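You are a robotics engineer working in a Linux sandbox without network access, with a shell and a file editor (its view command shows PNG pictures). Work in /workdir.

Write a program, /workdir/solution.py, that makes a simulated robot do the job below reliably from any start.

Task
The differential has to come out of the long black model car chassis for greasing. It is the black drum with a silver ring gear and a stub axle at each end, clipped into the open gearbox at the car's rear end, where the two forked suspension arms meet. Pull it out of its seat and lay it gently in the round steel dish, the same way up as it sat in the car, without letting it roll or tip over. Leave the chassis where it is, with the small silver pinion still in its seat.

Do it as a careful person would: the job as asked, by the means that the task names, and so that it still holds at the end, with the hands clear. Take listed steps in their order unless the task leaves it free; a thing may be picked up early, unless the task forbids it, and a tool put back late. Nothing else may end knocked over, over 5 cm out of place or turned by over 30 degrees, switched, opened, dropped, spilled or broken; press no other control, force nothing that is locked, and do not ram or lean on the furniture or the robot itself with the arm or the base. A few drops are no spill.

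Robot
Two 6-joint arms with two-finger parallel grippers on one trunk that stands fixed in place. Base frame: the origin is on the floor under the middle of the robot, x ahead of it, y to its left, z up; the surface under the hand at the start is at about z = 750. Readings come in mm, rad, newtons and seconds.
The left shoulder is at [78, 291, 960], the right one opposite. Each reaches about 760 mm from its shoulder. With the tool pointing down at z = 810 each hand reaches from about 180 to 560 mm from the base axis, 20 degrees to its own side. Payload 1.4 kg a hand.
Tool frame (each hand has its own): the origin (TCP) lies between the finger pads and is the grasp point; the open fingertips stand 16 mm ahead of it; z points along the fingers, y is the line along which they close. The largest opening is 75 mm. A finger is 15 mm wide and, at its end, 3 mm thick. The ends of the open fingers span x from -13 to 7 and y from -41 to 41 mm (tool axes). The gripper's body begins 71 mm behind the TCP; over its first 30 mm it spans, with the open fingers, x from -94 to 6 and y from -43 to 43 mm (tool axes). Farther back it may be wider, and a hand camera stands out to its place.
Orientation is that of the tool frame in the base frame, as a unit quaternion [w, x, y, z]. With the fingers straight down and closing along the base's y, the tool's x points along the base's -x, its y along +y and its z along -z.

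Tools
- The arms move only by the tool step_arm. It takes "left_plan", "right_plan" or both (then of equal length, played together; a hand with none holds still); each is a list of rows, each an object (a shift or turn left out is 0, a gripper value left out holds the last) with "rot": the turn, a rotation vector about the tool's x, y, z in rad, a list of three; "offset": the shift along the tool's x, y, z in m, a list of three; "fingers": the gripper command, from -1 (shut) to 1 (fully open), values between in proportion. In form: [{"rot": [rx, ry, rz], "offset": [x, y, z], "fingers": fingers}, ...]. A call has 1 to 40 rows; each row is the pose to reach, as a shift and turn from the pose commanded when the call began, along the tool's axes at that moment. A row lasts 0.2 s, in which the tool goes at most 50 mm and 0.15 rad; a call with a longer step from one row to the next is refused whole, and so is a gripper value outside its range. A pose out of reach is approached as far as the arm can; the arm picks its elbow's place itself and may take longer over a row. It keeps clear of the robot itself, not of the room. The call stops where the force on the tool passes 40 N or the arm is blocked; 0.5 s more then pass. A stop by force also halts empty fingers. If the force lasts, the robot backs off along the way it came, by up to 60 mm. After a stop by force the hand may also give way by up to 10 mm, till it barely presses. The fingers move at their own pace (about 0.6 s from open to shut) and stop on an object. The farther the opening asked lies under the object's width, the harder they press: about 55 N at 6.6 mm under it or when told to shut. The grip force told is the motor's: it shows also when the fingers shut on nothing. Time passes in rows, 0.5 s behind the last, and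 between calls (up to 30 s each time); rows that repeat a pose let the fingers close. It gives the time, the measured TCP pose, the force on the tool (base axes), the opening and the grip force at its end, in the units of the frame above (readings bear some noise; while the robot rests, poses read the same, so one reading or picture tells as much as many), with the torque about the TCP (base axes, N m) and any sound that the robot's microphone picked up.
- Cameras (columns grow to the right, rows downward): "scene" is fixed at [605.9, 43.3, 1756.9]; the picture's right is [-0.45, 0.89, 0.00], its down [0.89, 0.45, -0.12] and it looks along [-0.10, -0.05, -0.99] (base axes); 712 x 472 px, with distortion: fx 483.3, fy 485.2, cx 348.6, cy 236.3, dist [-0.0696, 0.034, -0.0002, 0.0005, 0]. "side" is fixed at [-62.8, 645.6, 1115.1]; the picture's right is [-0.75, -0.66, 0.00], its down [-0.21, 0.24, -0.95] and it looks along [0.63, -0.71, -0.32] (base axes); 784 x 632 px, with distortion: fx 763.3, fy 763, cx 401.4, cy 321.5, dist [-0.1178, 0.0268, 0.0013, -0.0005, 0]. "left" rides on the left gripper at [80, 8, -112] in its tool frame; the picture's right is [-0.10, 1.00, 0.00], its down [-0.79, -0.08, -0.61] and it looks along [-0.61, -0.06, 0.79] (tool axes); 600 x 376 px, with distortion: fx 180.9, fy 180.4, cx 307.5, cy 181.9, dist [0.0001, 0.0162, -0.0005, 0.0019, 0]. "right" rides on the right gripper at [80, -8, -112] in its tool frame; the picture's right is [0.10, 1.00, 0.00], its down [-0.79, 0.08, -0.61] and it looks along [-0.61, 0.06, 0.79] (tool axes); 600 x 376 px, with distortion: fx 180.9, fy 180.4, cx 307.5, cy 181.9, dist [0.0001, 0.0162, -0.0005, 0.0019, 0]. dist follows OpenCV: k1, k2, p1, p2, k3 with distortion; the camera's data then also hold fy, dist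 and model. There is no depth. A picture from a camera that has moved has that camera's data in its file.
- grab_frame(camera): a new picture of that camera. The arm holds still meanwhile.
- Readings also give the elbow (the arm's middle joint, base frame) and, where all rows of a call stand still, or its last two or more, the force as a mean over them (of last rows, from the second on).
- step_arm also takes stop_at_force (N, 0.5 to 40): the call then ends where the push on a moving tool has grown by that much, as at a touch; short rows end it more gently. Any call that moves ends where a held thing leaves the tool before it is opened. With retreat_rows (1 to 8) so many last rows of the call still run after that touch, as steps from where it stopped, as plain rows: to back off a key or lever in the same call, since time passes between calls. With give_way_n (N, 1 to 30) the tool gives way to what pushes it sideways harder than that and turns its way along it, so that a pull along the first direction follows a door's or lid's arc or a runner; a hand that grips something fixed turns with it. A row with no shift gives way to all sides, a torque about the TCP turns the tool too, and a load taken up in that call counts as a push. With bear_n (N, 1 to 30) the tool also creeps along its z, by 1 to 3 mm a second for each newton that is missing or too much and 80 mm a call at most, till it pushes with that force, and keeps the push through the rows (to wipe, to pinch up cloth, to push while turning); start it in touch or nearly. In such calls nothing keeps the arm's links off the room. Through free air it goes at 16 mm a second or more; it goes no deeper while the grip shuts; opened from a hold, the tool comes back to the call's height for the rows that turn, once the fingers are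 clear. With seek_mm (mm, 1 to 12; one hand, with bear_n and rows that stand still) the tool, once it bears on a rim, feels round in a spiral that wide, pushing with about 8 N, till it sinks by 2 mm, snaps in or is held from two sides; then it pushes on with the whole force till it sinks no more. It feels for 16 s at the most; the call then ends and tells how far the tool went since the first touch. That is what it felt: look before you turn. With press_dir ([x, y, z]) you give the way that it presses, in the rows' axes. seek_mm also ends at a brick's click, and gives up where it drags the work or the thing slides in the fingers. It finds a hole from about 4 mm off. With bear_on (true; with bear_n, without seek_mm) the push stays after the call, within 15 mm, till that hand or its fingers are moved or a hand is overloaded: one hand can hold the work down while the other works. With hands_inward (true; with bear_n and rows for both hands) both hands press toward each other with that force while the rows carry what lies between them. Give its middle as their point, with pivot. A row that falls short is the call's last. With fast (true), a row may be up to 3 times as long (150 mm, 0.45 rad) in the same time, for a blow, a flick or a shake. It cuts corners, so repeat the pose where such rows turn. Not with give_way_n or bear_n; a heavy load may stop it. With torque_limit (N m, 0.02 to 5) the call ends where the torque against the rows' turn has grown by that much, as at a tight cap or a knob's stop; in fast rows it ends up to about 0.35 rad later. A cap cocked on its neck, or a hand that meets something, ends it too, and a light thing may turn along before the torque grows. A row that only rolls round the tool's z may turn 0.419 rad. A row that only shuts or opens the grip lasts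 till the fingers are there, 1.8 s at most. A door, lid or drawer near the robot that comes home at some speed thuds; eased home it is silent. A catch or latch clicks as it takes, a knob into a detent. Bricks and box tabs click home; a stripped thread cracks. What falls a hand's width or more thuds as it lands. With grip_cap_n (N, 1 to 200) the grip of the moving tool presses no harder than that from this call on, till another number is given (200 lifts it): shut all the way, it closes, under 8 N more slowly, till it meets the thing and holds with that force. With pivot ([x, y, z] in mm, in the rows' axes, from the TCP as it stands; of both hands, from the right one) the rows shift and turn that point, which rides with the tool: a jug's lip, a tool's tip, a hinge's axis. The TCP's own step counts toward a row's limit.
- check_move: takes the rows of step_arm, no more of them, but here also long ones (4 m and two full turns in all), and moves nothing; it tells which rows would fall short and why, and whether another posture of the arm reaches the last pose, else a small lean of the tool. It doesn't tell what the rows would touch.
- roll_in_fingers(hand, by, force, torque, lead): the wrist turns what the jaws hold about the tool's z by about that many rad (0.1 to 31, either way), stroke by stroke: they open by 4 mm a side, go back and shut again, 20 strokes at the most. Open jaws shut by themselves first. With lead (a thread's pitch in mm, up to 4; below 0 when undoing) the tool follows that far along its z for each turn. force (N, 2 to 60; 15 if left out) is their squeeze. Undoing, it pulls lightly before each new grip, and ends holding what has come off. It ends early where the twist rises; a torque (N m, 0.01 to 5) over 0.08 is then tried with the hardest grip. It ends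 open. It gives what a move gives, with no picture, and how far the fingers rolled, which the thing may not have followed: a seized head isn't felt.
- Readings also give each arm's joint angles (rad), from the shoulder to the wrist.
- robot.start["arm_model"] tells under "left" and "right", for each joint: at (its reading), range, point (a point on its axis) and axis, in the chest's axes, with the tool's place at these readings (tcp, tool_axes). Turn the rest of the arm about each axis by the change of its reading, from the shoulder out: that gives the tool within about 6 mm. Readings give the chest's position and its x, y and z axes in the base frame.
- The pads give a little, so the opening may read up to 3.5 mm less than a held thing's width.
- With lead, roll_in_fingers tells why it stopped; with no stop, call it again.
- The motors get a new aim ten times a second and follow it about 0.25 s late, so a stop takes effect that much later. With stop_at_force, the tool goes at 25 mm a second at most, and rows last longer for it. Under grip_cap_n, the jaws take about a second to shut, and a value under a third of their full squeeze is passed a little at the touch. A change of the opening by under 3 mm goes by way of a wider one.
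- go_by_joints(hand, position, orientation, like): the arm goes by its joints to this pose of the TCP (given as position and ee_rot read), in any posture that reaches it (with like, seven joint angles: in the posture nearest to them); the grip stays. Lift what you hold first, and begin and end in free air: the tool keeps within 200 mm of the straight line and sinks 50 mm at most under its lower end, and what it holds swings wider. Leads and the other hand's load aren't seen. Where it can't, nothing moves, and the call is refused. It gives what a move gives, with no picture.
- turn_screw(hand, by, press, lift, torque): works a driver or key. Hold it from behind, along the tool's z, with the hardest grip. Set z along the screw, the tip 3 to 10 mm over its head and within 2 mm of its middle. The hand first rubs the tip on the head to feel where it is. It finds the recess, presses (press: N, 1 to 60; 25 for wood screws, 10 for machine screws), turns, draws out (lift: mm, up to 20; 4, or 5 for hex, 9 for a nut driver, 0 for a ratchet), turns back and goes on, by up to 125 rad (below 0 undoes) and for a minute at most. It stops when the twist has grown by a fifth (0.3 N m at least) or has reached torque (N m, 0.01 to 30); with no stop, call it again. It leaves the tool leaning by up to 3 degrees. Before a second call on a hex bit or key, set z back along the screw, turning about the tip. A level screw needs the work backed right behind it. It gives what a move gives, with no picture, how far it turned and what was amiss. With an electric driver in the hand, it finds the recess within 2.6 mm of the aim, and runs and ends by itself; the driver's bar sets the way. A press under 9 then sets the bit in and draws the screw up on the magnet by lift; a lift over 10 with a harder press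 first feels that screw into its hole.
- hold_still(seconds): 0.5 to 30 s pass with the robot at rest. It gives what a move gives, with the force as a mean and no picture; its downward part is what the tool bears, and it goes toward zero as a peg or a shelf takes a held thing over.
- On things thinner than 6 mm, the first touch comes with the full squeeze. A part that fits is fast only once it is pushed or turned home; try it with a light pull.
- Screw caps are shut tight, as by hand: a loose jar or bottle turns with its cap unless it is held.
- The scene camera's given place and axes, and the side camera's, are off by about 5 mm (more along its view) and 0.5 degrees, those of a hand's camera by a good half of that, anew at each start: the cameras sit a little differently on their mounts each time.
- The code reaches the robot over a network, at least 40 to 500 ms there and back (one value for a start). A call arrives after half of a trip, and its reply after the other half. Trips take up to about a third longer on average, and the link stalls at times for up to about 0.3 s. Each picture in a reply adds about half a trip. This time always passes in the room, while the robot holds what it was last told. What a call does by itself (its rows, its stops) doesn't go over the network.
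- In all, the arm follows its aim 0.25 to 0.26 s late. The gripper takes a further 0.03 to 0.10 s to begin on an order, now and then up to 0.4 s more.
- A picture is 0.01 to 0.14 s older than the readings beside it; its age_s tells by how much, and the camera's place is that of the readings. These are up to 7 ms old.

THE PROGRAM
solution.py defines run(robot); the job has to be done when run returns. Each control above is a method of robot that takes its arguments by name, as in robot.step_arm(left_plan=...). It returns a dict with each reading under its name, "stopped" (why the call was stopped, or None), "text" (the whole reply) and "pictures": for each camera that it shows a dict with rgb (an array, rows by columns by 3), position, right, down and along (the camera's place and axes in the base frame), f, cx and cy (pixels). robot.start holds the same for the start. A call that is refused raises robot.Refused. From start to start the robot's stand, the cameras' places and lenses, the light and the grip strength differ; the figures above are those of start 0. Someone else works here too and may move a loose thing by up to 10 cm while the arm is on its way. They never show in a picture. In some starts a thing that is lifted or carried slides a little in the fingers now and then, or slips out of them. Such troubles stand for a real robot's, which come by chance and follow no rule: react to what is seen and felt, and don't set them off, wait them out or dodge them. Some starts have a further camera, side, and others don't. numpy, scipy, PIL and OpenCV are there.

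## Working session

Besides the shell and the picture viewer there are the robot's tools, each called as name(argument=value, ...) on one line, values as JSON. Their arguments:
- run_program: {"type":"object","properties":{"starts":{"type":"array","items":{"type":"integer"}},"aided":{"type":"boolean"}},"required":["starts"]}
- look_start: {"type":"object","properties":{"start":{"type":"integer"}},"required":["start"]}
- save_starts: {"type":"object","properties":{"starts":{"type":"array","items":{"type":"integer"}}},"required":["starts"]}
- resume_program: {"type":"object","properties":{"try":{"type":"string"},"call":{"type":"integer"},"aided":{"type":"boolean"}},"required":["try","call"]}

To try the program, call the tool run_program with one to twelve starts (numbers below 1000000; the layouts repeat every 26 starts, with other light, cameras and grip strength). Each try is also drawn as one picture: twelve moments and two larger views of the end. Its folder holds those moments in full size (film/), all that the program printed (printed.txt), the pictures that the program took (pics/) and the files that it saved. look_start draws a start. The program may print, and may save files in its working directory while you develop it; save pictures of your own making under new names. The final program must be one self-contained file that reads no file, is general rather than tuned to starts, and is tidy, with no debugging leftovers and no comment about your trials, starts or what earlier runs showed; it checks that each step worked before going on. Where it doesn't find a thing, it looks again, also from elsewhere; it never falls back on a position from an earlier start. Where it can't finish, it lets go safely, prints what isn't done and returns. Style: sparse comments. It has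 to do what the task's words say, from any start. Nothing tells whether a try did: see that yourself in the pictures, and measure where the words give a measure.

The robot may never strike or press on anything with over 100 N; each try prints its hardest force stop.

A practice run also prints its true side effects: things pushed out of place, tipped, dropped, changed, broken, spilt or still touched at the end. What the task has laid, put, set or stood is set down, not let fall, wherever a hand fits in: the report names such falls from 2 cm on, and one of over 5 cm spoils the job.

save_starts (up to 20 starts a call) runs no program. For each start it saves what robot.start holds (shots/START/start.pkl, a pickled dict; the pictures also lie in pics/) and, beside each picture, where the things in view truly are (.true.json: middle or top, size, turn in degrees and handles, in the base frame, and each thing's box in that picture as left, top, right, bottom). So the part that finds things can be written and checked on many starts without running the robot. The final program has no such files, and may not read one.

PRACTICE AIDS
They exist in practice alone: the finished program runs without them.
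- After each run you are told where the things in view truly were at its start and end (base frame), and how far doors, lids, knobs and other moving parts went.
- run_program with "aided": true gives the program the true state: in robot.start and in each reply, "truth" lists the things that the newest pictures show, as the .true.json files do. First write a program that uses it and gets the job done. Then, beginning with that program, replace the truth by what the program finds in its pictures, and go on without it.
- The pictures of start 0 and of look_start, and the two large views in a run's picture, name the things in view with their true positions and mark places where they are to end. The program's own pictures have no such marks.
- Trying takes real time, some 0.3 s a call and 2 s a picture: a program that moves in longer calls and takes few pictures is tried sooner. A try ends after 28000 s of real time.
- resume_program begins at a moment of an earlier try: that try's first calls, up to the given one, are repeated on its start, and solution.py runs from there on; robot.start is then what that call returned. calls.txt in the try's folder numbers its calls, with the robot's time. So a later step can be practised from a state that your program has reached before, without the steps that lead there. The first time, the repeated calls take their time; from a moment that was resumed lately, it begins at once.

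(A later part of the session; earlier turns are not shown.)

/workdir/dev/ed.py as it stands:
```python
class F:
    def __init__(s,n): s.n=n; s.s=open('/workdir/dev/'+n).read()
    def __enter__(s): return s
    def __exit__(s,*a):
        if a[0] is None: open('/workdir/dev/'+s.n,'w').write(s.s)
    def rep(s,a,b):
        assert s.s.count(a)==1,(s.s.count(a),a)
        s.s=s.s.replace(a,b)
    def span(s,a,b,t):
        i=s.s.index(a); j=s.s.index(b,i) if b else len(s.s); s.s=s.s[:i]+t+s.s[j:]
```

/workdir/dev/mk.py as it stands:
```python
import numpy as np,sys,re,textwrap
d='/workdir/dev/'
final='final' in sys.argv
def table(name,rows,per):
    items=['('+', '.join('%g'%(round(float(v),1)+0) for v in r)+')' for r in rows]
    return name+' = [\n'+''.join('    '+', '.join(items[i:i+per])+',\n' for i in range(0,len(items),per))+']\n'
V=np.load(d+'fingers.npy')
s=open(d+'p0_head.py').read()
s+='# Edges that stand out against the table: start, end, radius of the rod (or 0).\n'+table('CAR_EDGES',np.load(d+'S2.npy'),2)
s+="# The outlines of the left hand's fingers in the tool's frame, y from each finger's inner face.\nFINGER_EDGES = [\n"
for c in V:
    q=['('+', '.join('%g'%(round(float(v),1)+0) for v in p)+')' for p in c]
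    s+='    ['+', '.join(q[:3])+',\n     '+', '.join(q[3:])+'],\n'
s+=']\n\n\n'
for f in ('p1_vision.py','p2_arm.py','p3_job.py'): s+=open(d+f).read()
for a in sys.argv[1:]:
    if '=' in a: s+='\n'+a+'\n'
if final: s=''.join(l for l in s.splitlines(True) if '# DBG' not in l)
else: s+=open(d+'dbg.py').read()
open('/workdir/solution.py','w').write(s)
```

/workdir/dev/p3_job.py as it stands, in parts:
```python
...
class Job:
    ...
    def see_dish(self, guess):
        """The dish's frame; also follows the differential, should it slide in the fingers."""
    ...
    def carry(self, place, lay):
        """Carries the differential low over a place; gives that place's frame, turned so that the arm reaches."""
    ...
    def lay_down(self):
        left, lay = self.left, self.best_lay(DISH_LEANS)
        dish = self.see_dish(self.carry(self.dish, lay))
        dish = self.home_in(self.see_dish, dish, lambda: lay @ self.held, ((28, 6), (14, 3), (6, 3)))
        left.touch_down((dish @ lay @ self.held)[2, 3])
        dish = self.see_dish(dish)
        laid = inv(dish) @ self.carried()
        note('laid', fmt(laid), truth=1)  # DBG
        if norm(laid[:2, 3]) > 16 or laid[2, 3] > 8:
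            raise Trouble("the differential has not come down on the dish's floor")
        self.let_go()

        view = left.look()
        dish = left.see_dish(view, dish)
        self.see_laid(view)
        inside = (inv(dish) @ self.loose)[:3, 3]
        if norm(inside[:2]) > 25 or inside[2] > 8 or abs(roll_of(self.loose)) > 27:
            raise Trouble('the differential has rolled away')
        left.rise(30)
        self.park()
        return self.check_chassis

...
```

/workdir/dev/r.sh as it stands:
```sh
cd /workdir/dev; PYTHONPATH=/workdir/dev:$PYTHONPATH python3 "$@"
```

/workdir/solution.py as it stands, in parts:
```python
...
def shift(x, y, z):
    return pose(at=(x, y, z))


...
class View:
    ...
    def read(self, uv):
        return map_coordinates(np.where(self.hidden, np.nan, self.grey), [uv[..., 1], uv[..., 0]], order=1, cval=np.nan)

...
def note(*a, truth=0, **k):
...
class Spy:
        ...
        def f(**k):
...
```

run_program(starts=[120,121,122,123,124,130,131,133], aided=true)

```text
start 120: the program ran to its end; ended at 160 s after 103 calls; force stops 0; side effects: none; picture: runs/046_start120/film.png
truly, at the start (base frame, mm): model car chassis middle [592.0, 20.0, 766.0], turned -90.0 degrees; steel parts dish middle [280.0, 200.0, 760.0], turned -90.0 degrees; left suspension arm middle [403.0, 67.0, 777.0], turned to -0.0 degrees (shut 0.0, open 22.0); steel washer middle [298.0, 222.0, 755.0], turned -90.0 degrees; steel washer middle [277.0, 226.0, 755.0], turned -50.0 degrees; crown gear middle [406.0, 25.0, 782.0], turned to -0.0 degrees (shut 0.0, open 360.0); differential middle [406.0, 22.0, 782.0], turned -90.0 degrees; pinion shaft middle [431.0, 21.0, 782.0], turned to -0.0 degrees (shut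 0.0, open 360.0); pinion in its bearings middle [432.0, 21.0, 782.0], turned -90.0 degrees; right suspension arm middle [402.0, -29.0, 779.0], turned to -0.0 degrees (shut 0.0, open 22.0); 2 mm black hex key middle [550.0, 125.0, 751.0], turned -102.0 degrees; small screwdriver middle [486.0, 364.0, 758.0], turned 7.0 degrees; white cap middle [560.0, 311.0, 758.0], turned 39.0 degrees; thread lock tube middle [579.0, 288.0, 756.0], turned 39.0 degrees; 3 mm silver hex key middle [462.0, 409.0, 751.0], turned -10.0 degrees; cocktail stick middle [623.0, 292.0, 751.0], turned -18.0 degrees
truly, at the end (base frame, mm): model car chassis middle [592.0, 20.0, 766.0], turned -90.0 degrees; steel parts dish middle [280.0, 200.0, 760.0], turned -90.0 degrees; steel washer middle [277.0, 226.0, 755.0], turned -50.0 degrees; steel washer middle [298.0, 222.0, 755.0], turned -90.0 degrees; crown gear middle [284.0, 200.0, 769.0], turned to 0.6 degrees (shut 0.0, open 360.0); differential middle [282.0, 198.0, 768.0], turned -150.0 degrees; small screwdriver middle [486.0, 364.0, 758.0], turned 7.0 degrees; 3 mm silver hex key middle [462.0, 409.0, 751.0], turned -10.0 degrees; right suspension arm middle [402.0, -28.0, 779.0], turned to -0.0 degrees (shut 0.0, open 22.0); drive shaft middle [478.0, -340.0, 753.0], turned -94.0 degrees; hub carrier middle [418.0, -414.0, 766.0], turned -70.0 degrees; pinion shaft middle [431.0, 21.0, 782.0], turned to -0.0 degrees (shut 0.0, open 360.0); pinion in its bearings middle [432.0, 21.0, 782.0], turned -90.0 degrees; drive shaft middle [500.0, -340.0, 753.0], turned -84.0 degrees; white cap middle [560.0, 311.0, 758.0], turned 39.0 degrees; art brush middle [515.0, 480.0, 755.0], turned 2.0 degrees
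truly, parts that move: left suspension arm turns from 0 (shut) to 22 (open) degrees: -0 at the start, -0 to -0 on the way, -0 at the end; crown gear turns from 0 (shut) to 360 (open) degrees: -0 at the start, -0 to 0.6 on the way, 0.6 at the end; pinion shaft turns from 0 (shut) to 360 (open) degrees: -0 at the start, -0 to 0.3 on the way, -0 at the end; right suspension arm turns from 0 (shut) to 22 (open) degrees: -0 at the start, -0 to -0 on the way, -0 at the end; parts scale tare button slides from 0 (shut) to 2 (open) mm: -0 at the start, -0 to -0 on the way, -0 at the end
fake dish 76 -64
Trying again, as the differential has not come down on the dish's floor.
The differential lies in the dish.

start 121: the program ran to its end; ended at 298 s after 192 calls; force stops 0; side effects: none; picture: runs/046_start121/film.png
truly, at the start (base frame, mm): model car chassis middle [642.0, 20.0, 766.0], turned -90.0 degrees; steel parts dish middle [330.0, 200.0, 760.0], turned -90.0 degrees; right suspension arm middle [452.0, -29.0, 779.0], turned to -0.0 degrees (shut 0.0, open 22.0); steel washer middle [327.0, 226.0, 755.0], turned -50.0 degrees; steel washer middle [348.0, 222.0, 755.0], turned -90.0 degrees; left suspension arm middle [453.0, 67.0, 777.0], turned to -0.0 degrees (shut 0.0, open 22.0); differential middle [456.0, 22.0, 782.0], turned -90.0 degrees; crown gear middle [456.0, 25.0, 782.0], turned to -0.0 degrees (shut 0.0, open 360.0); pinion shaft middle [481.0, 21.0, 782.0], turned to -0.0 degrees (shut 0.0, open 360.0); pinion in its bearings middle [482.0, 21.0, 782.0], turned -90.0 degrees; drive shaft middle [528.0, -340.0, 753.0], turned -94.0 degrees; 2 mm black hex key middle [600.0, 125.0, 751.0], turned -102.0 degrees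; drive shaft middle [550.0, -340.0, 753.0], turned -84.0 degrees; small screwdriver middle [536.0, 364.0, 758.0], turned 7.0 degrees; hub carrier middle [468.0, -414.0, 766.0], turned -70.0 degrees; 3 mm silver hex key middle [512.0, 409.0, 751.0], turned -10.0 degrees
truly, at the end (base frame, mm): model car chassis middle [642.0, 20.0, 766.0], turned -91.0 degrees; steel parts dish middle [330.0, 200.0, 760.0], turned -90.0 degrees; steel washer middle [327.0, 226.0, 755.0], turned -50.0 degrees; crown gear middle [333.0, 202.0, 769.0], turned to -10.0 degrees (shut 0.0, open 360.0); steel washer middle [348.0, 222.0, 755.0], turned -90.0 degrees; differential middle [334.0, 199.0, 768.0], turned -87.0 degrees; small screwdriver middle [536.0, 364.0, 758.0], turned 7.0 degrees; 3 mm silver hex key middle [512.0, 409.0, 751.0], turned -10.0 degrees; right suspension arm middle [451.0, -27.0, 779.0], turned to -0.0 degrees (shut 0.0, open 22.0); hub carrier middle [468.0, -414.0, 766.0], turned -70.0 degrees; drive shaft middle [528.0, -340.0, 753.0], turned -94.0 degrees; pinion shaft middle [481.0, 22.0, 782.0], turned to -1.2 degrees (shut 0.0, open 360.0); pinion in its bearings middle [482.0, 22.0, 782.0], turned -91.0 degrees; left suspension arm middle [454.0, 69.0, 777.0], turned to -0.0 degrees (shut 0.0, open 22.0); drive shaft middle [550.0, -340.0, 753.0], turned -84.0 degrees; white cap middle [610.0, 311.0, 758.0], turned 39.0 degrees
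truly, parts that move: right suspension arm turns from 0 (shut) to 22 (open) degrees: -0 at the start, -0 to -0 on the way, -0 at the end; left suspension arm turns from 0 (shut) to 22 (open) degrees: -0 at the start, -0 to -0 on the way, -0 at the end; crown gear turns from 0 (shut) to 360 (open) degrees: -0 at the start, -10 to 2.9 on the way, -10 at the end; pinion shaft turns from 0 (shut) to 360 (open) degrees: -0 at the start, -1.2 to 0.3 on the way, -1.2 at the end; parts scale tare button slides from 0 (shut) to 2 (open) mm: -0 at the start, -0 to -0 on the way, -0 at the end
fake dish 98 -21
Trying again, as the left arm stopped in row 5 (left hand): the held thing left the tool.
The differential lies in the dish.

start 122: the program ran to its end; ended at 153 s after 103 calls; force stops 0; side effects: none; picture: runs/046_start122/film.png
truly, at the start (base frame, mm): model car chassis middle [592.0, 20.0, 766.0], turned -90.0 degrees; steel parts dish middle [280.0, 200.0, 760.0], turned -90.0 degrees; steel washer middle [298.0, 222.0, 755.0], turned -90.0 degrees; steel washer middle [277.0, 226.0, 755.0], turned -50.0 degrees; left suspension arm middle [403.0, 67.0, 777.0], turned to -0.0 degrees (shut 0.0, open 22.0); crown gear middle [406.0, 25.0, 782.0], turned to -0.0 degrees (shut 0.0, open 360.0); differential middle [406.0, 22.0, 782.0], turned -90.0 degrees; pinion shaft middle [431.0, 21.0, 782.0], turned to -0.0 degrees (shut 0.0, open 360.0); pinion in its bearings middle [432.0, 21.0, 782.0], turned -90.0 degrees; right suspension arm middle [402.0, -29.0, 779.0], turned to -0.0 degrees (shut 0.0, open 22.0); small screwdriver middle [486.0, 364.0, 758.0], turned 7.0 degrees; 2 mm black hex key middle [550.0, 125.0, 751.0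], turned -102.0 degrees; white cap middle [560.0, 311.0, 758.0], turned 39.0 degrees; 3 mm silver hex key middle [462.0, 409.0, 751.0], turned -10.0 degrees; thread lock tube middle [579.0, 288.0, 756.0], turned 39.0 degrees; drive shaft middle [478.0, -340.0, 753.0], turned -94.0 degrees
truly, at the end (base frame, mm): model car chassis middle [591.0, 21.0, 766.0], turned -90.0 degrees; steel parts dish middle [281.0, 200.0, 760.0], turned -93.0 degrees; steel washer middle [280.0, 227.0, 755.0], turned -54.0 degrees; steel washer middle [300.0, 221.0, 755.0], turned -92.0 degrees; crown gear middle [297.0, 195.0, 769.0], turned to -0.7 degrees (shut 0.0, open 360.0); differential middle [294.0, 193.0, 768.0], turned -153.0 degrees; small screwdriver middle [486.0, 364.0, 758.0], turned 7.0 degrees; 3 mm silver hex key middle [462.0, 409.0, 751.0], turned -10.0 degrees; right suspension arm middle [401.0, -27.0, 779.0], turned to -0.0 degrees (shut 0.0, open 22.0); drive shaft middle [478.0, -340.0, 753.0], turned -94.0 degrees; hub carrier middle [418.0, -414.0, 766.0], turned -70.0 degrees; pinion shaft middle [431.0, 22.0, 782.0], turned to 9.8 degrees (shut 0.0, open 360.0); pinion in its bearings middle [432.0, 22.0, 782.0], turned -90.0 degrees; drive shaft middle [500.0, -340.0, 753.0], turned -84.0 degrees; white cap middle [560.0, 311.0, 758.0], turned 39.0 degrees; left suspension arm middle [402.0, 69.0, 777.0], turned to -0.0 degrees (shut 0.0, open 22.0)
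truly, parts that move: left suspension arm turns from 0 (shut) to 22 (open) degrees: -0 at the start, -0 to -0 on the way, -0 at the end; crown gear turns from 0 (shut) to 360 (open) degrees: -0 at the start, -1.8 to -0 on the way, -0.7 at the end; pinion shaft turns from 0 (shut) to 360 (open) degrees: -0 at the start, -0.5 to 9.8 on the way, 9.8 at the end; right suspension arm turns from 0 (shut) to 22 (open) degrees: -0 at the start, -0 to -0 on the way, -0 at the end; parts scale tare button slides from 0 (shut) to 2 (open) mm: -0 at the start, -0 to -0 on the way, -0 at the end
fake dish 96 29
Trying again, as the differential has not come down on the dish's floor.
The differential lies in the dish.

start 123: the program ran to its end; ended at 114 s after 74 calls; force stops 0; side effects: none; picture: runs/046_start123/film.png
truly, at the start (base frame, mm): model car chassis middle [642.0, 20.0, 766.0], turned -90.0 degrees; steel parts dish middle [330.0, 200.0, 760.0], turned -90.0 degrees; steel washer middle [327.0, 226.0, 755.0], turned -50.0 degrees; steel washer middle [348.0, 222.0, 755.0], turned -90.0 degrees; right suspension arm middle [452.0, -29.0, 779.0], turned to -0.0 degrees (shut 0.0, open 22.0); left suspension arm middle [453.0, 67.0, 777.0], turned to -0.0 degrees (shut 0.0, open 22.0); differential middle [456.0, 22.0, 782.0], turned -90.0 degrees; crown gear middle [456.0, 25.0, 782.0], turned to -0.0 degrees (shut 0.0, open 360.0); pinion shaft middle [481.0, 21.0, 782.0], turned to -0.0 degrees (shut 0.0, open 360.0); pinion in its bearings middle [482.0, 21.0, 782.0], turned -90.0 degrees; drive shaft middle [528.0, -340.0, 753.0], turned -94.0 degrees; small screwdriver middle [536.0, 364.0, 758.0], turned 7.0 degrees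; hub carrier middle [468.0, -414.0, 766.0], turned -70.0 degrees; drive shaft middle [550.0, -340.0, 753.0], turned -84.0 degrees; 2 mm black hex key middle [600.0, 125.0, 751.0], turned -102.0 degrees; 3 mm silver hex key middle [512.0, 409.0, 751.0], turned -10.0 degrees
truly, at the end (base frame, mm): model car chassis middle [642.0, 20.0, 766.0], turned -90.0 degrees; steel parts dish middle [330.0, 200.0, 760.0], turned -90.0 degrees; steel washer middle [327.0, 226.0, 755.0], turned -50.0 degrees; crown gear middle [333.0, 202.0, 769.0], turned to 2.1 degrees (shut 0.0, open 360.0); steel washer middle [348.0, 222.0, 755.0], turned -90.0 degrees; differential middle [333.0, 199.0, 768.0], turned -90.0 degrees; small screwdriver middle [536.0, 364.0, 758.0], turned 7.0 degrees; 3 mm silver hex key middle [512.0, 409.0, 751.0], turned -10.0 degrees; right suspension arm middle [451.0, -28.0, 779.0], turned to -0.0 degrees (shut 0.0, open 22.0); pinion shaft middle [481.0, 21.0, 782.0], turned to 0.2 degrees (shut 0.0, open 360.0); pinion in its bearings middle [482.0, 21.0, 782.0], turned -90.0 degrees; hub carrier middle [468.0, -414.0, 766.0], turned -70.0 degrees; left suspension arm middle [453.0, 67.0, 777.0], turned to -0.0 degrees (shut 0.0, open 22.0); drive shaft middle [528.0, -340.0, 753.0], turned -94.0 degrees; drive shaft middle [550.0, -340.0, 753.0], turned -84.0 degrees; white cap middle [610.0, 311.0, 758.0], turned 39.0 degrees
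truly, parts that move: right suspension arm turns from 0 (shut) to 22 (open) degrees: -0 at the start, -0 to -0 on the way, -0 at the end; left suspension arm turns from 0 (shut) to 22 (open) degrees: -0 at the start, -0 to -0 on the way, -0 at the end; crown gear turns from 0 (shut) to 360 (open) degrees: -0 at the start, -0 to 2.1 on the way, 2.1 at the end; pinion shaft turns from 0 (shut) to 360 (open) degrees: -0 at the start, -0 to 0.2 on the way, 0.2 at the end; parts scale tare button slides from 0 (shut) to 2 (open) mm: -0 at the start, -0 to -0 on the way, -0 at the end
fake dish 91 42
The differential lies in the dish.

start 124: the program ran to its end; ended at 114 s after 85 calls; force stops 0; side effects: none; picture: runs/046_start124/film.png
truly, at the start (base frame, mm): model car chassis middle [642.0, 20.0, 766.0], turned -90.0 degrees; steel parts dish middle [330.0, 200.0, 760.0], turned -90.0 degrees; left suspension arm middle [453.0, 67.0, 777.0], turned to -0.0 degrees (shut 0.0, open 22.0); steel washer middle [348.0, 222.0, 755.0], turned -90.0 degrees; steel washer middle [327.0, 226.0, 755.0], turned -50.0 degrees; crown gear middle [456.0, 25.0, 782.0], turned to -0.0 degrees (shut 0.0, open 360.0); differential middle [456.0, 22.0, 782.0], turned -90.0 degrees; pinion shaft middle [481.0, 21.0, 782.0], turned to -0.0 degrees (shut 0.0, open 360.0); pinion in its bearings middle [482.0, 21.0, 782.0], turned -90.0 degrees; right suspension arm middle [452.0, -29.0, 779.0], turned to -0.0 degrees (shut 0.0, open 22.0); 2 mm black hex key middle [600.0, 125.0, 751.0], turned -102.0 degrees; small screwdriver middle [536.0, 364.0, 758.0], turned 7.0 degrees; white cap middle [610.0, 311.0, 758.0], turned 39.0 degrees; 3 mm silver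 hex key middle [512.0, 409.0, 751.0], turned -10.0 degrees; thread lock tube middle [629.0, 288.0, 756.0], turned 39.0 degrees; drive cup middle [704.0, 182.0, 756.0], turned 47.0 degrees
truly, at the end (base frame, mm): model car chassis middle [642.0, 20.0, 766.0], turned -90.0 degrees; steel parts dish middle [330.0, 200.0, 760.0], turned -90.0 degrees; steel washer middle [327.0, 226.0, 755.0], turned -50.0 degrees; crown gear middle [334.0, 202.0, 769.0], turned to 4.4 degrees (shut 0.0, open 360.0); steel washer middle [348.0, 222.0, 755.0], turned -90.0 degrees; differential middle [334.0, 199.0, 768.0], turned -90.0 degrees; small screwdriver middle [536.0, 364.0, 758.0], turned 7.0 degrees; 3 mm silver hex key middle [512.0, 409.0, 751.0], turned -10.0 degrees; right suspension arm middle [452.0, -29.0, 779.0], turned to -0.0 degrees (shut 0.0, open 22.0); hub carrier middle [468.0, -414.0, 766.0], turned -70.0 degrees; left suspension arm middle [453.0, 67.0, 777.0], turned to -0.0 degrees (shut 0.0, open 22.0); pinion shaft middle [481.0, 20.0, 782.0], turned to 0.2 degrees (shut 0.0, open 360.0); drive shaft middle [528.0, -340.0, 753.0], turned -94.0 degrees; pinion in its bearings middle [482.0, 20.0, 782.0], turned -90.0 degrees; drive shaft middle [550.0, -340.0, 753.0], turned -84.0 degrees; white cap middle [610.0, 311.0, 758.0], turned 39.0 degrees
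truly, parts that move: left suspension arm turns from 0 (shut) to 22 (open) degrees: -0 at the start, -0 to -0 on the way, -0 at the end; crown gear turns from 0 (shut) to 360 (open) degrees: -0 at the start, -0 to 4.4 on the way, 4.4 at the end; pinion shaft turns from 0 (shut) to 360 (open) degrees: -0 at the start, -0 to 0.2 on the way, 0.2 at the end; right suspension arm turns from 0 (shut) to 22 (open) degrees: -0 at the start, -0 to -0 on the way, -0 at the end; parts scale tare button slides from 0 (shut) to 2 (open) mm: -0 at the start, -0 to -0 on the way, -0 at the end
fake dish -77 64
Trying again, as the place to put the differential is out of reach.
The differential lies in the dish.

start 130: the program ran to its end; ended at 123 s after 77 calls; force stops 0; side effects: none; picture: runs/046_start130/film.png
truly, at the start (base frame, mm): model car chassis middle [642.0, 70.0, 766.0], turned -90.0 degrees; steel parts dish middle [330.0, 250.0, 760.0], turned -90.0 degrees; steel washer middle [348.0, 272.0, 755.0], turned -90.0 degrees; steel washer middle [327.0, 276.0, 755.0], turned -50.0 degrees; small screwdriver middle [536.0, 414.0, 758.0], turned 7.0 degrees; left suspension arm middle [453.0, 117.0, 777.0], turned to -0.0 degrees (shut 0.0, open 22.0); 3 mm silver hex key middle [512.0, 459.0, 751.0], turned -10.0 degrees; crown gear middle [456.0, 75.0, 782.0], turned to -0.0 degrees (shut 0.0, open 360.0); right suspension arm middle [452.0, 21.0, 779.0], turned to -0.0 degrees (shut 0.0, open 22.0); differential middle [456.0, 72.0, 782.0], turned -90.0 degrees; pinion shaft middle [481.0, 71.0, 782.0], turned to -0.0 degrees (shut 0.0, open 360.0); pinion in its bearings middle [482.0, 71.0, 782.0], turned -90.0 degrees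; white cap middle [610.0, 361.0, 758.0], turned 39.0 degrees; 2 mm black hex key middle [600.0, 175.0, 751.0], turned -102.0 degrees; thread lock tube middle [629.0, 338.0, 756.0], turned 39.0 degrees; cocktail stick middle [673.0, 342.0, 751.0], turned -18.0 degrees
truly, at the end (base frame, mm): model car chassis middle [640.0, 71.0, 766.0], turned -90.0 degrees; steel parts dish middle [330.0, 250.0, 760.0], turned -90.0 degrees; steel washer middle [327.0, 276.0, 755.0], turned -50.0 degrees; crown gear middle [335.0, 251.0, 769.0], turned to 3.0 degrees (shut 0.0, open 360.0); differential middle [335.0, 248.0, 768.0], turned -90.0 degrees; steel washer middle [348.0, 272.0, 755.0], turned -90.0 degrees; small screwdriver middle [536.0, 414.0, 758.0], turned 7.0 degrees; 3 mm silver hex key middle [512.0, 459.0, 751.0], turned -10.0 degrees; hub carrier middle [468.0, -364.0, 766.0], turned -70.0 degrees; left suspension arm middle [451.0, 117.0, 777.0], turned to -0.0 degrees (shut 0.0, open 22.0); drive shaft middle [528.0, -290.0, 753.0], turned -94.0 degrees; right suspension arm middle [450.0, 21.0, 779.0], turned to -0.0 degrees (shut 0.0, open 22.0); hub carrier middle [467.0, -412.0, 766.0], turned -120.0 degrees; drive shaft middle [550.0, -290.0, 753.0], turned -84.0 degrees; pinion shaft middle [479.0, 71.0, 782.0], turned to 11.7 degrees (shut 0.0, open 360.0); pinion in its bearings middle [480.0, 71.0, 782.0], turned -90.0 degrees
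truly, parts that move: left suspension arm turns from 0 (shut) to 22 (open) degrees: -0 at the start, -0 to -0 on the way, -0 at the end; crown gear turns from 0 (shut) to 360 (open) degrees: -0 at the start, -0.8 to 3 on the way, 3 at the end; right suspension arm turns from 0 (shut) to 22 (open) degrees: -0 at the start, -0 to -0 on the way, -0 at the end; pinion shaft turns from 0 (shut) to 360 (open) degrees: -0 at the start, -0.3 to 11.7 on the way, 11.7 at the end
fake dish 87 49
The differential lies in the dish.

start 131: the program ran to its end; ended at 148 s after 90 calls; force stops 0; side effects: none; picture: runs/046_start131/film.png
truly, at the start (base frame, mm): model car chassis middle [592.0, 20.0, 766.0], turned -90.0 degrees; steel parts dish middle [280.0, 200.0, 760.0], turned -90.0 degrees; right suspension arm middle [402.0, -29.0, 779.0], turned to -0.0 degrees (shut 0.0, open 22.0); differential middle [406.0, 22.0, 782.0], turned -90.0 degrees; crown gear middle [406.0, 25.0, 782.0], turned to -0.0 degrees (shut 0.0, open 360.0); pinion shaft middle [431.0, 21.0, 782.0], turned to -0.0 degrees (shut 0.0, open 360.0); pinion in its bearings middle [432.0, 21.0, 782.0], turned -90.0 degrees; steel washer middle [298.0, 222.0, 755.0], turned -90.0 degrees; steel washer middle [277.0, 226.0, 755.0], turned -50.0 degrees; left suspension arm middle [403.0, 67.0, 777.0], turned to -0.0 degrees (shut 0.0, open 22.0); drive shaft middle [478.0, -340.0, 753.0], turned -94.0 degrees; drive shaft middle [500.0, -340.0, 753.0], turned -84.0 degrees; small screwdriver middle [486.0, 364.0, 758.0], turned 7.0 degrees; 2 mm black hex key middle [550.0, 125.0, 751.0], turned -102.0 degrees; wheel nut middle [415.0, -415.0, 780.0], turned -70.0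 degrees; hub carrier middle [418.0, -414.0, 766.0], turned -70.0 degrees
truly, at the end (base frame, mm): model car chassis middle [592.0, 20.0, 766.0], turned -90.0 degrees; steel parts dish middle [281.0, 200.0, 760.0], turned -90.0 degrees; steel washer middle [278.0, 226.0, 755.0], turned -50.0 degrees; steel washer middle [299.0, 222.0, 755.0], turned -90.0 degrees; crown gear middle [284.0, 197.0, 769.0], turned to 2.2 degrees (shut 0.0, open 360.0); differential middle [282.0, 195.0, 768.0], turned -149.0 degrees; small screwdriver middle [486.0, 364.0, 758.0], turned 7.0 degrees; 3 mm silver hex key middle [462.0, 409.0, 751.0], turned -10.0 degrees; right suspension arm middle [402.0, -28.0, 779.0], turned to -0.0 degrees (shut 0.0, open 22.0); drive shaft middle [478.0, -340.0, 753.0], turned -94.0 degrees; pinion shaft middle [431.0, 21.0, 782.0], turned to -0.9 degrees (shut 0.0, open 360.0); pinion in its bearings middle [432.0, 21.0, 782.0], turned -90.0 degrees; hub carrier middle [418.0, -414.0, 766.0], turned -70.0 degrees; white cap middle [560.0, 311.0, 758.0], turned 39.0 degrees; drive shaft middle [500.0, -340.0, 753.0], turned -84.0 degrees; left suspension arm middle [403.0, 68.0, 777.0], turned to -0.0 degrees (shut 0.0, open 22.0)
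truly, parts that move: right suspension arm turns from 0 (shut) to 22 (open) degrees: -0 at the start, -0 to -0 on the way, -0 at the end; crown gear turns from 0 (shut) to 360 (open) degrees: -0 at the start, -0.5 to 2.2 on the way, 2.2 at the end; pinion shaft turns from 0 (shut) to 360 (open) degrees: -0 at the start, -0.9 to -0 on the way, -0.9 at the end; left suspension arm turns from 0 (shut) to 22 (open) degrees: -0 at the start, -0 to -0 on the way, -0 at the end; parts scale tare button slides from 0 (shut) to 2 (open) mm: -0 at the start, -0 to -0 on the way, -0 at the end
fake chassis -8 100
Trying again, as the right camera does not find the chassis.
The differential lies in the dish.

start 133: the program ran to its end; ended at 115 s after 87 calls; force stops 0; side effects: none; picture: runs/046_start133/film.png
truly, at the start (base frame, mm): model car chassis middle [642.0, 70.0, 766.0], turned -90.0 degrees; steel parts dish middle [330.0, 250.0, 760.0], turned -90.0 degrees; steel washer middle [327.0, 276.0, 755.0], turned -50.0 degrees; steel washer middle [348.0, 272.0, 755.0], turned -90.0 degrees; right suspension arm middle [452.0, 21.0, 779.0], turned to -0.0 degrees (shut 0.0, open 22.0); differential middle [456.0, 72.0, 782.0], turned -90.0 degrees; crown gear middle [456.0, 75.0, 782.0], turned to -0.0 degrees (shut 0.0, open 360.0); left suspension arm middle [453.0, 117.0, 777.0], turned to -0.0 degrees (shut 0.0, open 22.0); pinion shaft middle [481.0, 71.0, 782.0], turned to -0.0 degrees (shut 0.0, open 360.0); pinion in its bearings middle [482.0, 71.0, 782.0], turned -90.0 degrees; small screwdriver middle [536.0, 414.0, 758.0], turned 7.0 degrees; 2 mm black hex key middle [600.0, 175.0, 751.0], turned -102.0 degrees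; 3 mm silver hex key middle [512.0, 459.0, 751.0], turned -10.0 degrees; white cap middle [610.0, 361.0, 758.0], turned 39.0 degrees; drive shaft middle [528.0, -290.0, 753.0], turned -94.0 degrees; thread lock tube middle [629.0, 338.0, 756.0], turned 39.0 degrees
truly, at the end (base frame, mm): model car chassis middle [642.0, 70.0, 766.0], turned -90.0 degrees; steel parts dish middle [330.0, 250.0, 760.0], turned -90.0 degrees; steel washer middle [327.0, 276.0, 755.0], turned -50.0 degrees; crown gear middle [335.0, 252.0, 769.0], turned to 1.4 degrees (shut 0.0, open 360.0); differential middle [335.0, 249.0, 768.0], turned -90.0 degrees; steel washer middle [348.0, 272.0, 755.0], turned -90.0 degrees; small screwdriver middle [536.0, 414.0, 758.0], turned 7.0 degrees; 3 mm silver hex key middle [512.0, 459.0, 751.0], turned -10.0 degrees; left suspension arm middle [453.0, 118.0, 777.0], turned to -0.0 degrees (shut 0.0, open 22.0); hub carrier middle [468.0, -364.0, 766.0], turned -70.0 degrees; right suspension arm middle [451.0, 22.0, 779.0], turned to -0.0 degrees (shut 0.0, open 22.0); drive shaft middle [528.0, -290.0, 753.0], turned -94.0 degrees; hub carrier middle [467.0, -412.0, 766.0], turned -120.0 degrees; drive shaft middle [550.0, -290.0, 753.0], turned -84.0 degrees; pinion shaft middle [481.0, 71.0, 782.0], turned to -0.4 degrees (shut 0.0, open 360.0); pinion in its bearings middle [482.0, 71.0, 782.0], turned -90.0 degrees
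truly, parts that move: right suspension arm turns from 0 (shut) to 22 (open) degrees: -0 at the start, -0 to -0 on the way, -0 at the end; crown gear turns from 0 (shut) to 360 (open) degrees: -0 at the start, -0.1 to 1.4 on the way, 1.4 at the end; left suspension arm turns from 0 (shut) to 22 (open) degrees: -0 at the start, -0 to -0 on the way, -0 at the end; pinion shaft turns from 0 (shut) to 360 (open) degrees: -0 at the start, -0.4 to 0.2 on the way, -0.4 at the end
fake chassis -41 -91
Trying again, as the right camera does not find the chassis.
The differential lies in the dish.
```

```bash
cd /workdir; cat > /tmp/e.py <<'E'
from ed import F
with F('p3_job.py') as f:
    f.rep("""        dish = self.see_dish(self.carry(self.dish, lay))
""","""        expected = self.carry(self.dish, lay)
        dish = self.see_dish(expected)
        moved = (dish - expected)[:2, 3]
        note('moved', norm(moved))  # DBG
        if norm(moved) > 35:
            self.dish = shift(*moved, 0) @ self.dish
            return self.lay_down
""")
E
bash dev/r.sh /tmp/e.py; for d in runs/03[0-2]_*; do grep -m1 " dish 0" $d/notes.txt | sed 's/.*\] \[//; s/\]//' | awk -F, '{printf "%d ", sqrt($4*$4+$5*$5)}'; done; cd dev; python3 mk.py MOVED=1; python3 -c "import ast;ast.parse(open('/workdir/solution.py').read())"
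```

```text
1 7 4 4 1 1 2 5 6 2 3 3 6 9 5 6 16 5 3 6 5 6 0 4 5 4 0 5 3 
```

run_program(starts=[120,122], aided=true)

```text
start 120: the program ran to its end; ended at 129 s after 87 calls; force stops 0; side effects: none; picture: runs/047_start120/film.png
truly, at the start (base frame, mm): model car chassis middle [592.0, 20.0, 766.0], turned -90.0 degrees; steel parts dish middle [280.0, 200.0, 760.0], turned -90.0 degrees; left suspension arm middle [403.0, 67.0, 777.0], turned to -0.0 degrees (shut 0.0, open 22.0); steel washer middle [298.0, 222.0, 755.0], turned -90.0 degrees; steel washer middle [277.0, 226.0, 755.0], turned -50.0 degrees; crown gear middle [406.0, 25.0, 782.0], turned to -0.0 degrees (shut 0.0, open 360.0); differential middle [406.0, 22.0, 782.0], turned -90.0 degrees; pinion shaft middle [431.0, 21.0, 782.0], turned to -0.0 degrees (shut 0.0, open 360.0); pinion in its bearings middle [432.0, 21.0, 782.0], turned -90.0 degrees; right suspension arm middle [402.0, -29.0, 779.0], turned to -0.0 degrees (shut 0.0, open 22.0); 2 mm black hex key middle [550.0, 125.0, 751.0], turned -102.0 degrees; small screwdriver middle [486.0, 364.0, 758.0], turned 7.0 degrees; white cap middle [560.0, 311.0, 758.0], turned 39.0 degrees; thread lock tube middle [579.0, 288.0, 756.0], turned 39.0 degrees; 3 mm silver hex key middle [462.0, 409.0, 751.0], turned -10.0 degrees; cocktail stick middle [623.0, 292.0, 751.0], turned -18.0 degrees
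truly, at the end (base frame, mm): model car chassis middle [592.0, 19.0, 766.0], turned -90.0 degrees; steel parts dish middle [280.0, 200.0, 760.0], turned -90.0 degrees; steel washer middle [278.0, 226.0, 755.0], turned -50.0 degrees; steel washer middle [299.0, 222.0, 755.0], turned -90.0 degrees; crown gear middle [287.0, 198.0, 769.0], turned to -1.1 degrees (shut 0.0, open 360.0); differential middle [284.0, 196.0, 768.0], turned -150.0 degrees; small screwdriver middle [486.0, 364.0, 758.0], turned 7.0 degrees; 3 mm silver hex key middle [462.0, 409.0, 751.0], turned -10.0 degrees; right suspension arm middle [401.0, -29.0, 779.0], turned to -0.0 degrees (shut 0.0, open 22.0); drive shaft middle [478.0, -340.0, 753.0], turned -94.0 degrees; hub carrier middle [418.0, -414.0, 766.0], turned -70.0 degrees; pinion shaft middle [431.0, 20.0, 782.0], turned to -1.0 degrees (shut 0.0, open 360.0); pinion in its bearings middle [432.0, 20.0, 782.0], turned -90.0 degrees; white cap middle [560.0, 311.0, 758.0], turned 39.0 degrees; drive shaft middle [500.0, -340.0, 753.0], turned -84.0 degrees; art brush middle [515.0, 480.0, 755.0], turned 2.0 degrees
truly, parts that move: left suspension arm turns from 0 (shut) to 22 (open) degrees: -0 at the start, -0 to -0 on the way, -0 at the end; crown gear turns from 0 (shut) to 360 (open) degrees: -0 at the start, -1.7 to -0 on the way, -1.1 at the end; pinion shaft turns from 0 (shut) to 360 (open) degrees: -0 at the start, -1 to -0 on the way, -1 at the end; right suspension arm turns from 0 (shut) to 22 (open) degrees: -0 at the start, -0 to -0 on the way, -0 at the end; parts scale tare button slides from 0 (shut) to 2 (open) mm: -0 at the start, -0 to -0 on the way, -0 at the end
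fake dish 76 -64
The differential lies in the dish.

start 122: the program ran to its end; ended at 115 s after 79 calls; force stops 0; side effects: none; picture: runs/047_start122/film.png
truly, at the start (base frame, mm): model car chassis middle [592.0, 20.0, 766.0], turned -90.0 degrees; steel parts dish middle [280.0, 200.0, 760.0], turned -90.0 degrees; steel washer middle [298.0, 222.0, 755.0], turned -90.0 degrees; steel washer middle [277.0, 226.0, 755.0], turned -50.0 degrees; left suspension arm middle [403.0, 67.0, 777.0], turned to -0.0 degrees (shut 0.0, open 22.0); crown gear middle [406.0, 25.0, 782.0], turned to -0.0 degrees (shut 0.0, open 360.0); differential middle [406.0, 22.0, 782.0], turned -90.0 degrees; pinion shaft middle [431.0, 21.0, 782.0], turned to -0.0 degrees (shut 0.0, open 360.0); pinion in its bearings middle [432.0, 21.0, 782.0], turned -90.0 degrees; right suspension arm middle [402.0, -29.0, 779.0], turned to -0.0 degrees (shut 0.0, open 22.0); small screwdriver middle [486.0, 364.0, 758.0], turned 7.0 degrees; 2 mm black hex key middle [550.0, 125.0, 751.0], turned -102.0 degrees; white cap middle [560.0, 311.0, 758.0], turned 39.0 degrees; 3 mm silver hex key middle [462.0, 409.0, 751.0], turned -10.0 degrees; thread lock tube middle [579.0, 288.0, 756.0], turned 39.0 degrees; drive shaft middle [478.0, -340.0, 753.0], turned -94.0 degrees
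truly, at the end (base frame, mm): model car chassis middle [592.0, 21.0, 766.0], turned -90.0 degrees; steel parts dish middle [280.0, 200.0, 760.0], turned -90.0 degrees; steel washer middle [277.0, 226.0, 755.0], turned -50.0 degrees; steel washer middle [298.0, 222.0, 755.0], turned -90.0 degrees; crown gear middle [286.0, 198.0, 769.0], turned to -1.1 degrees (shut 0.0, open 360.0); differential middle [284.0, 197.0, 768.0], turned -150.0 degrees; small screwdriver middle [486.0, 364.0, 758.0], turned 7.0 degrees; 3 mm silver hex key middle [462.0, 409.0, 751.0], turned -10.0 degrees; right suspension arm middle [402.0, -27.0, 779.0], turned to -0.0 degrees (shut 0.0, open 22.0); drive shaft middle [478.0, -340.0, 753.0], turned -94.0 degrees; hub carrier middle [418.0, -414.0, 766.0], turned -70.0 degrees; pinion shaft middle [431.0, 22.0, 782.0], turned to 2.8 degrees (shut 0.0, open 360.0); pinion in its bearings middle [432.0, 22.0, 782.0], turned -90.0 degrees; white cap middle [560.0, 311.0, 758.0], turned 39.0 degrees; drive shaft middle [500.0, -340.0, 753.0], turned -84.0 degrees; art brush middle [515.0, 480.0, 755.0], turned 2.0 degrees
truly, parts that move: left suspension arm turns from 0 (shut) to 22 (open) degrees: -0 at the start, -0 to -0 on the way, -0 at the end; crown gear turns from 0 (shut) to 360 (open) degrees: -0 at the start, -1.8 to 0.1 on the way, -1.1 at the end; pinion shaft turns from 0 (shut) to 360 (open) degrees: -0 at the start, -0.9 to 2.8 on the way, 2.8 at the end; right suspension arm turns from 0 (shut) to 22 (open) degrees: -0 at the start, -0 to -0 on the way, -0 at the end; parts scale tare button slides from 0 (shut) to 2 (open) mm: -0 at the start, -0 to -0 on the way, -0 at the end
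fake dish 96 29
The differential lies in the dish.
```

```bash
cd /workdir/dev; for f in p0_head p1_vision p2_arm p3_job; do cp $f.py ${f%%_*}_g.py; done; python3 mk.py final; python3 /tmp/chk.py; cp ../solution.py final_1.py; md5sum ../solution.py; ls ../runs | sed 's/.*start//' | sort -n | uniq | tail -3; ls ../shots | sort -n | tail -3
```

```text
once ['run']
undefined set()
1108 lines; long: []
[]
2eb7d3070bc8cb3fc2e7c16842f4db44  ../solution.py
130
131
133
10
11
12
```

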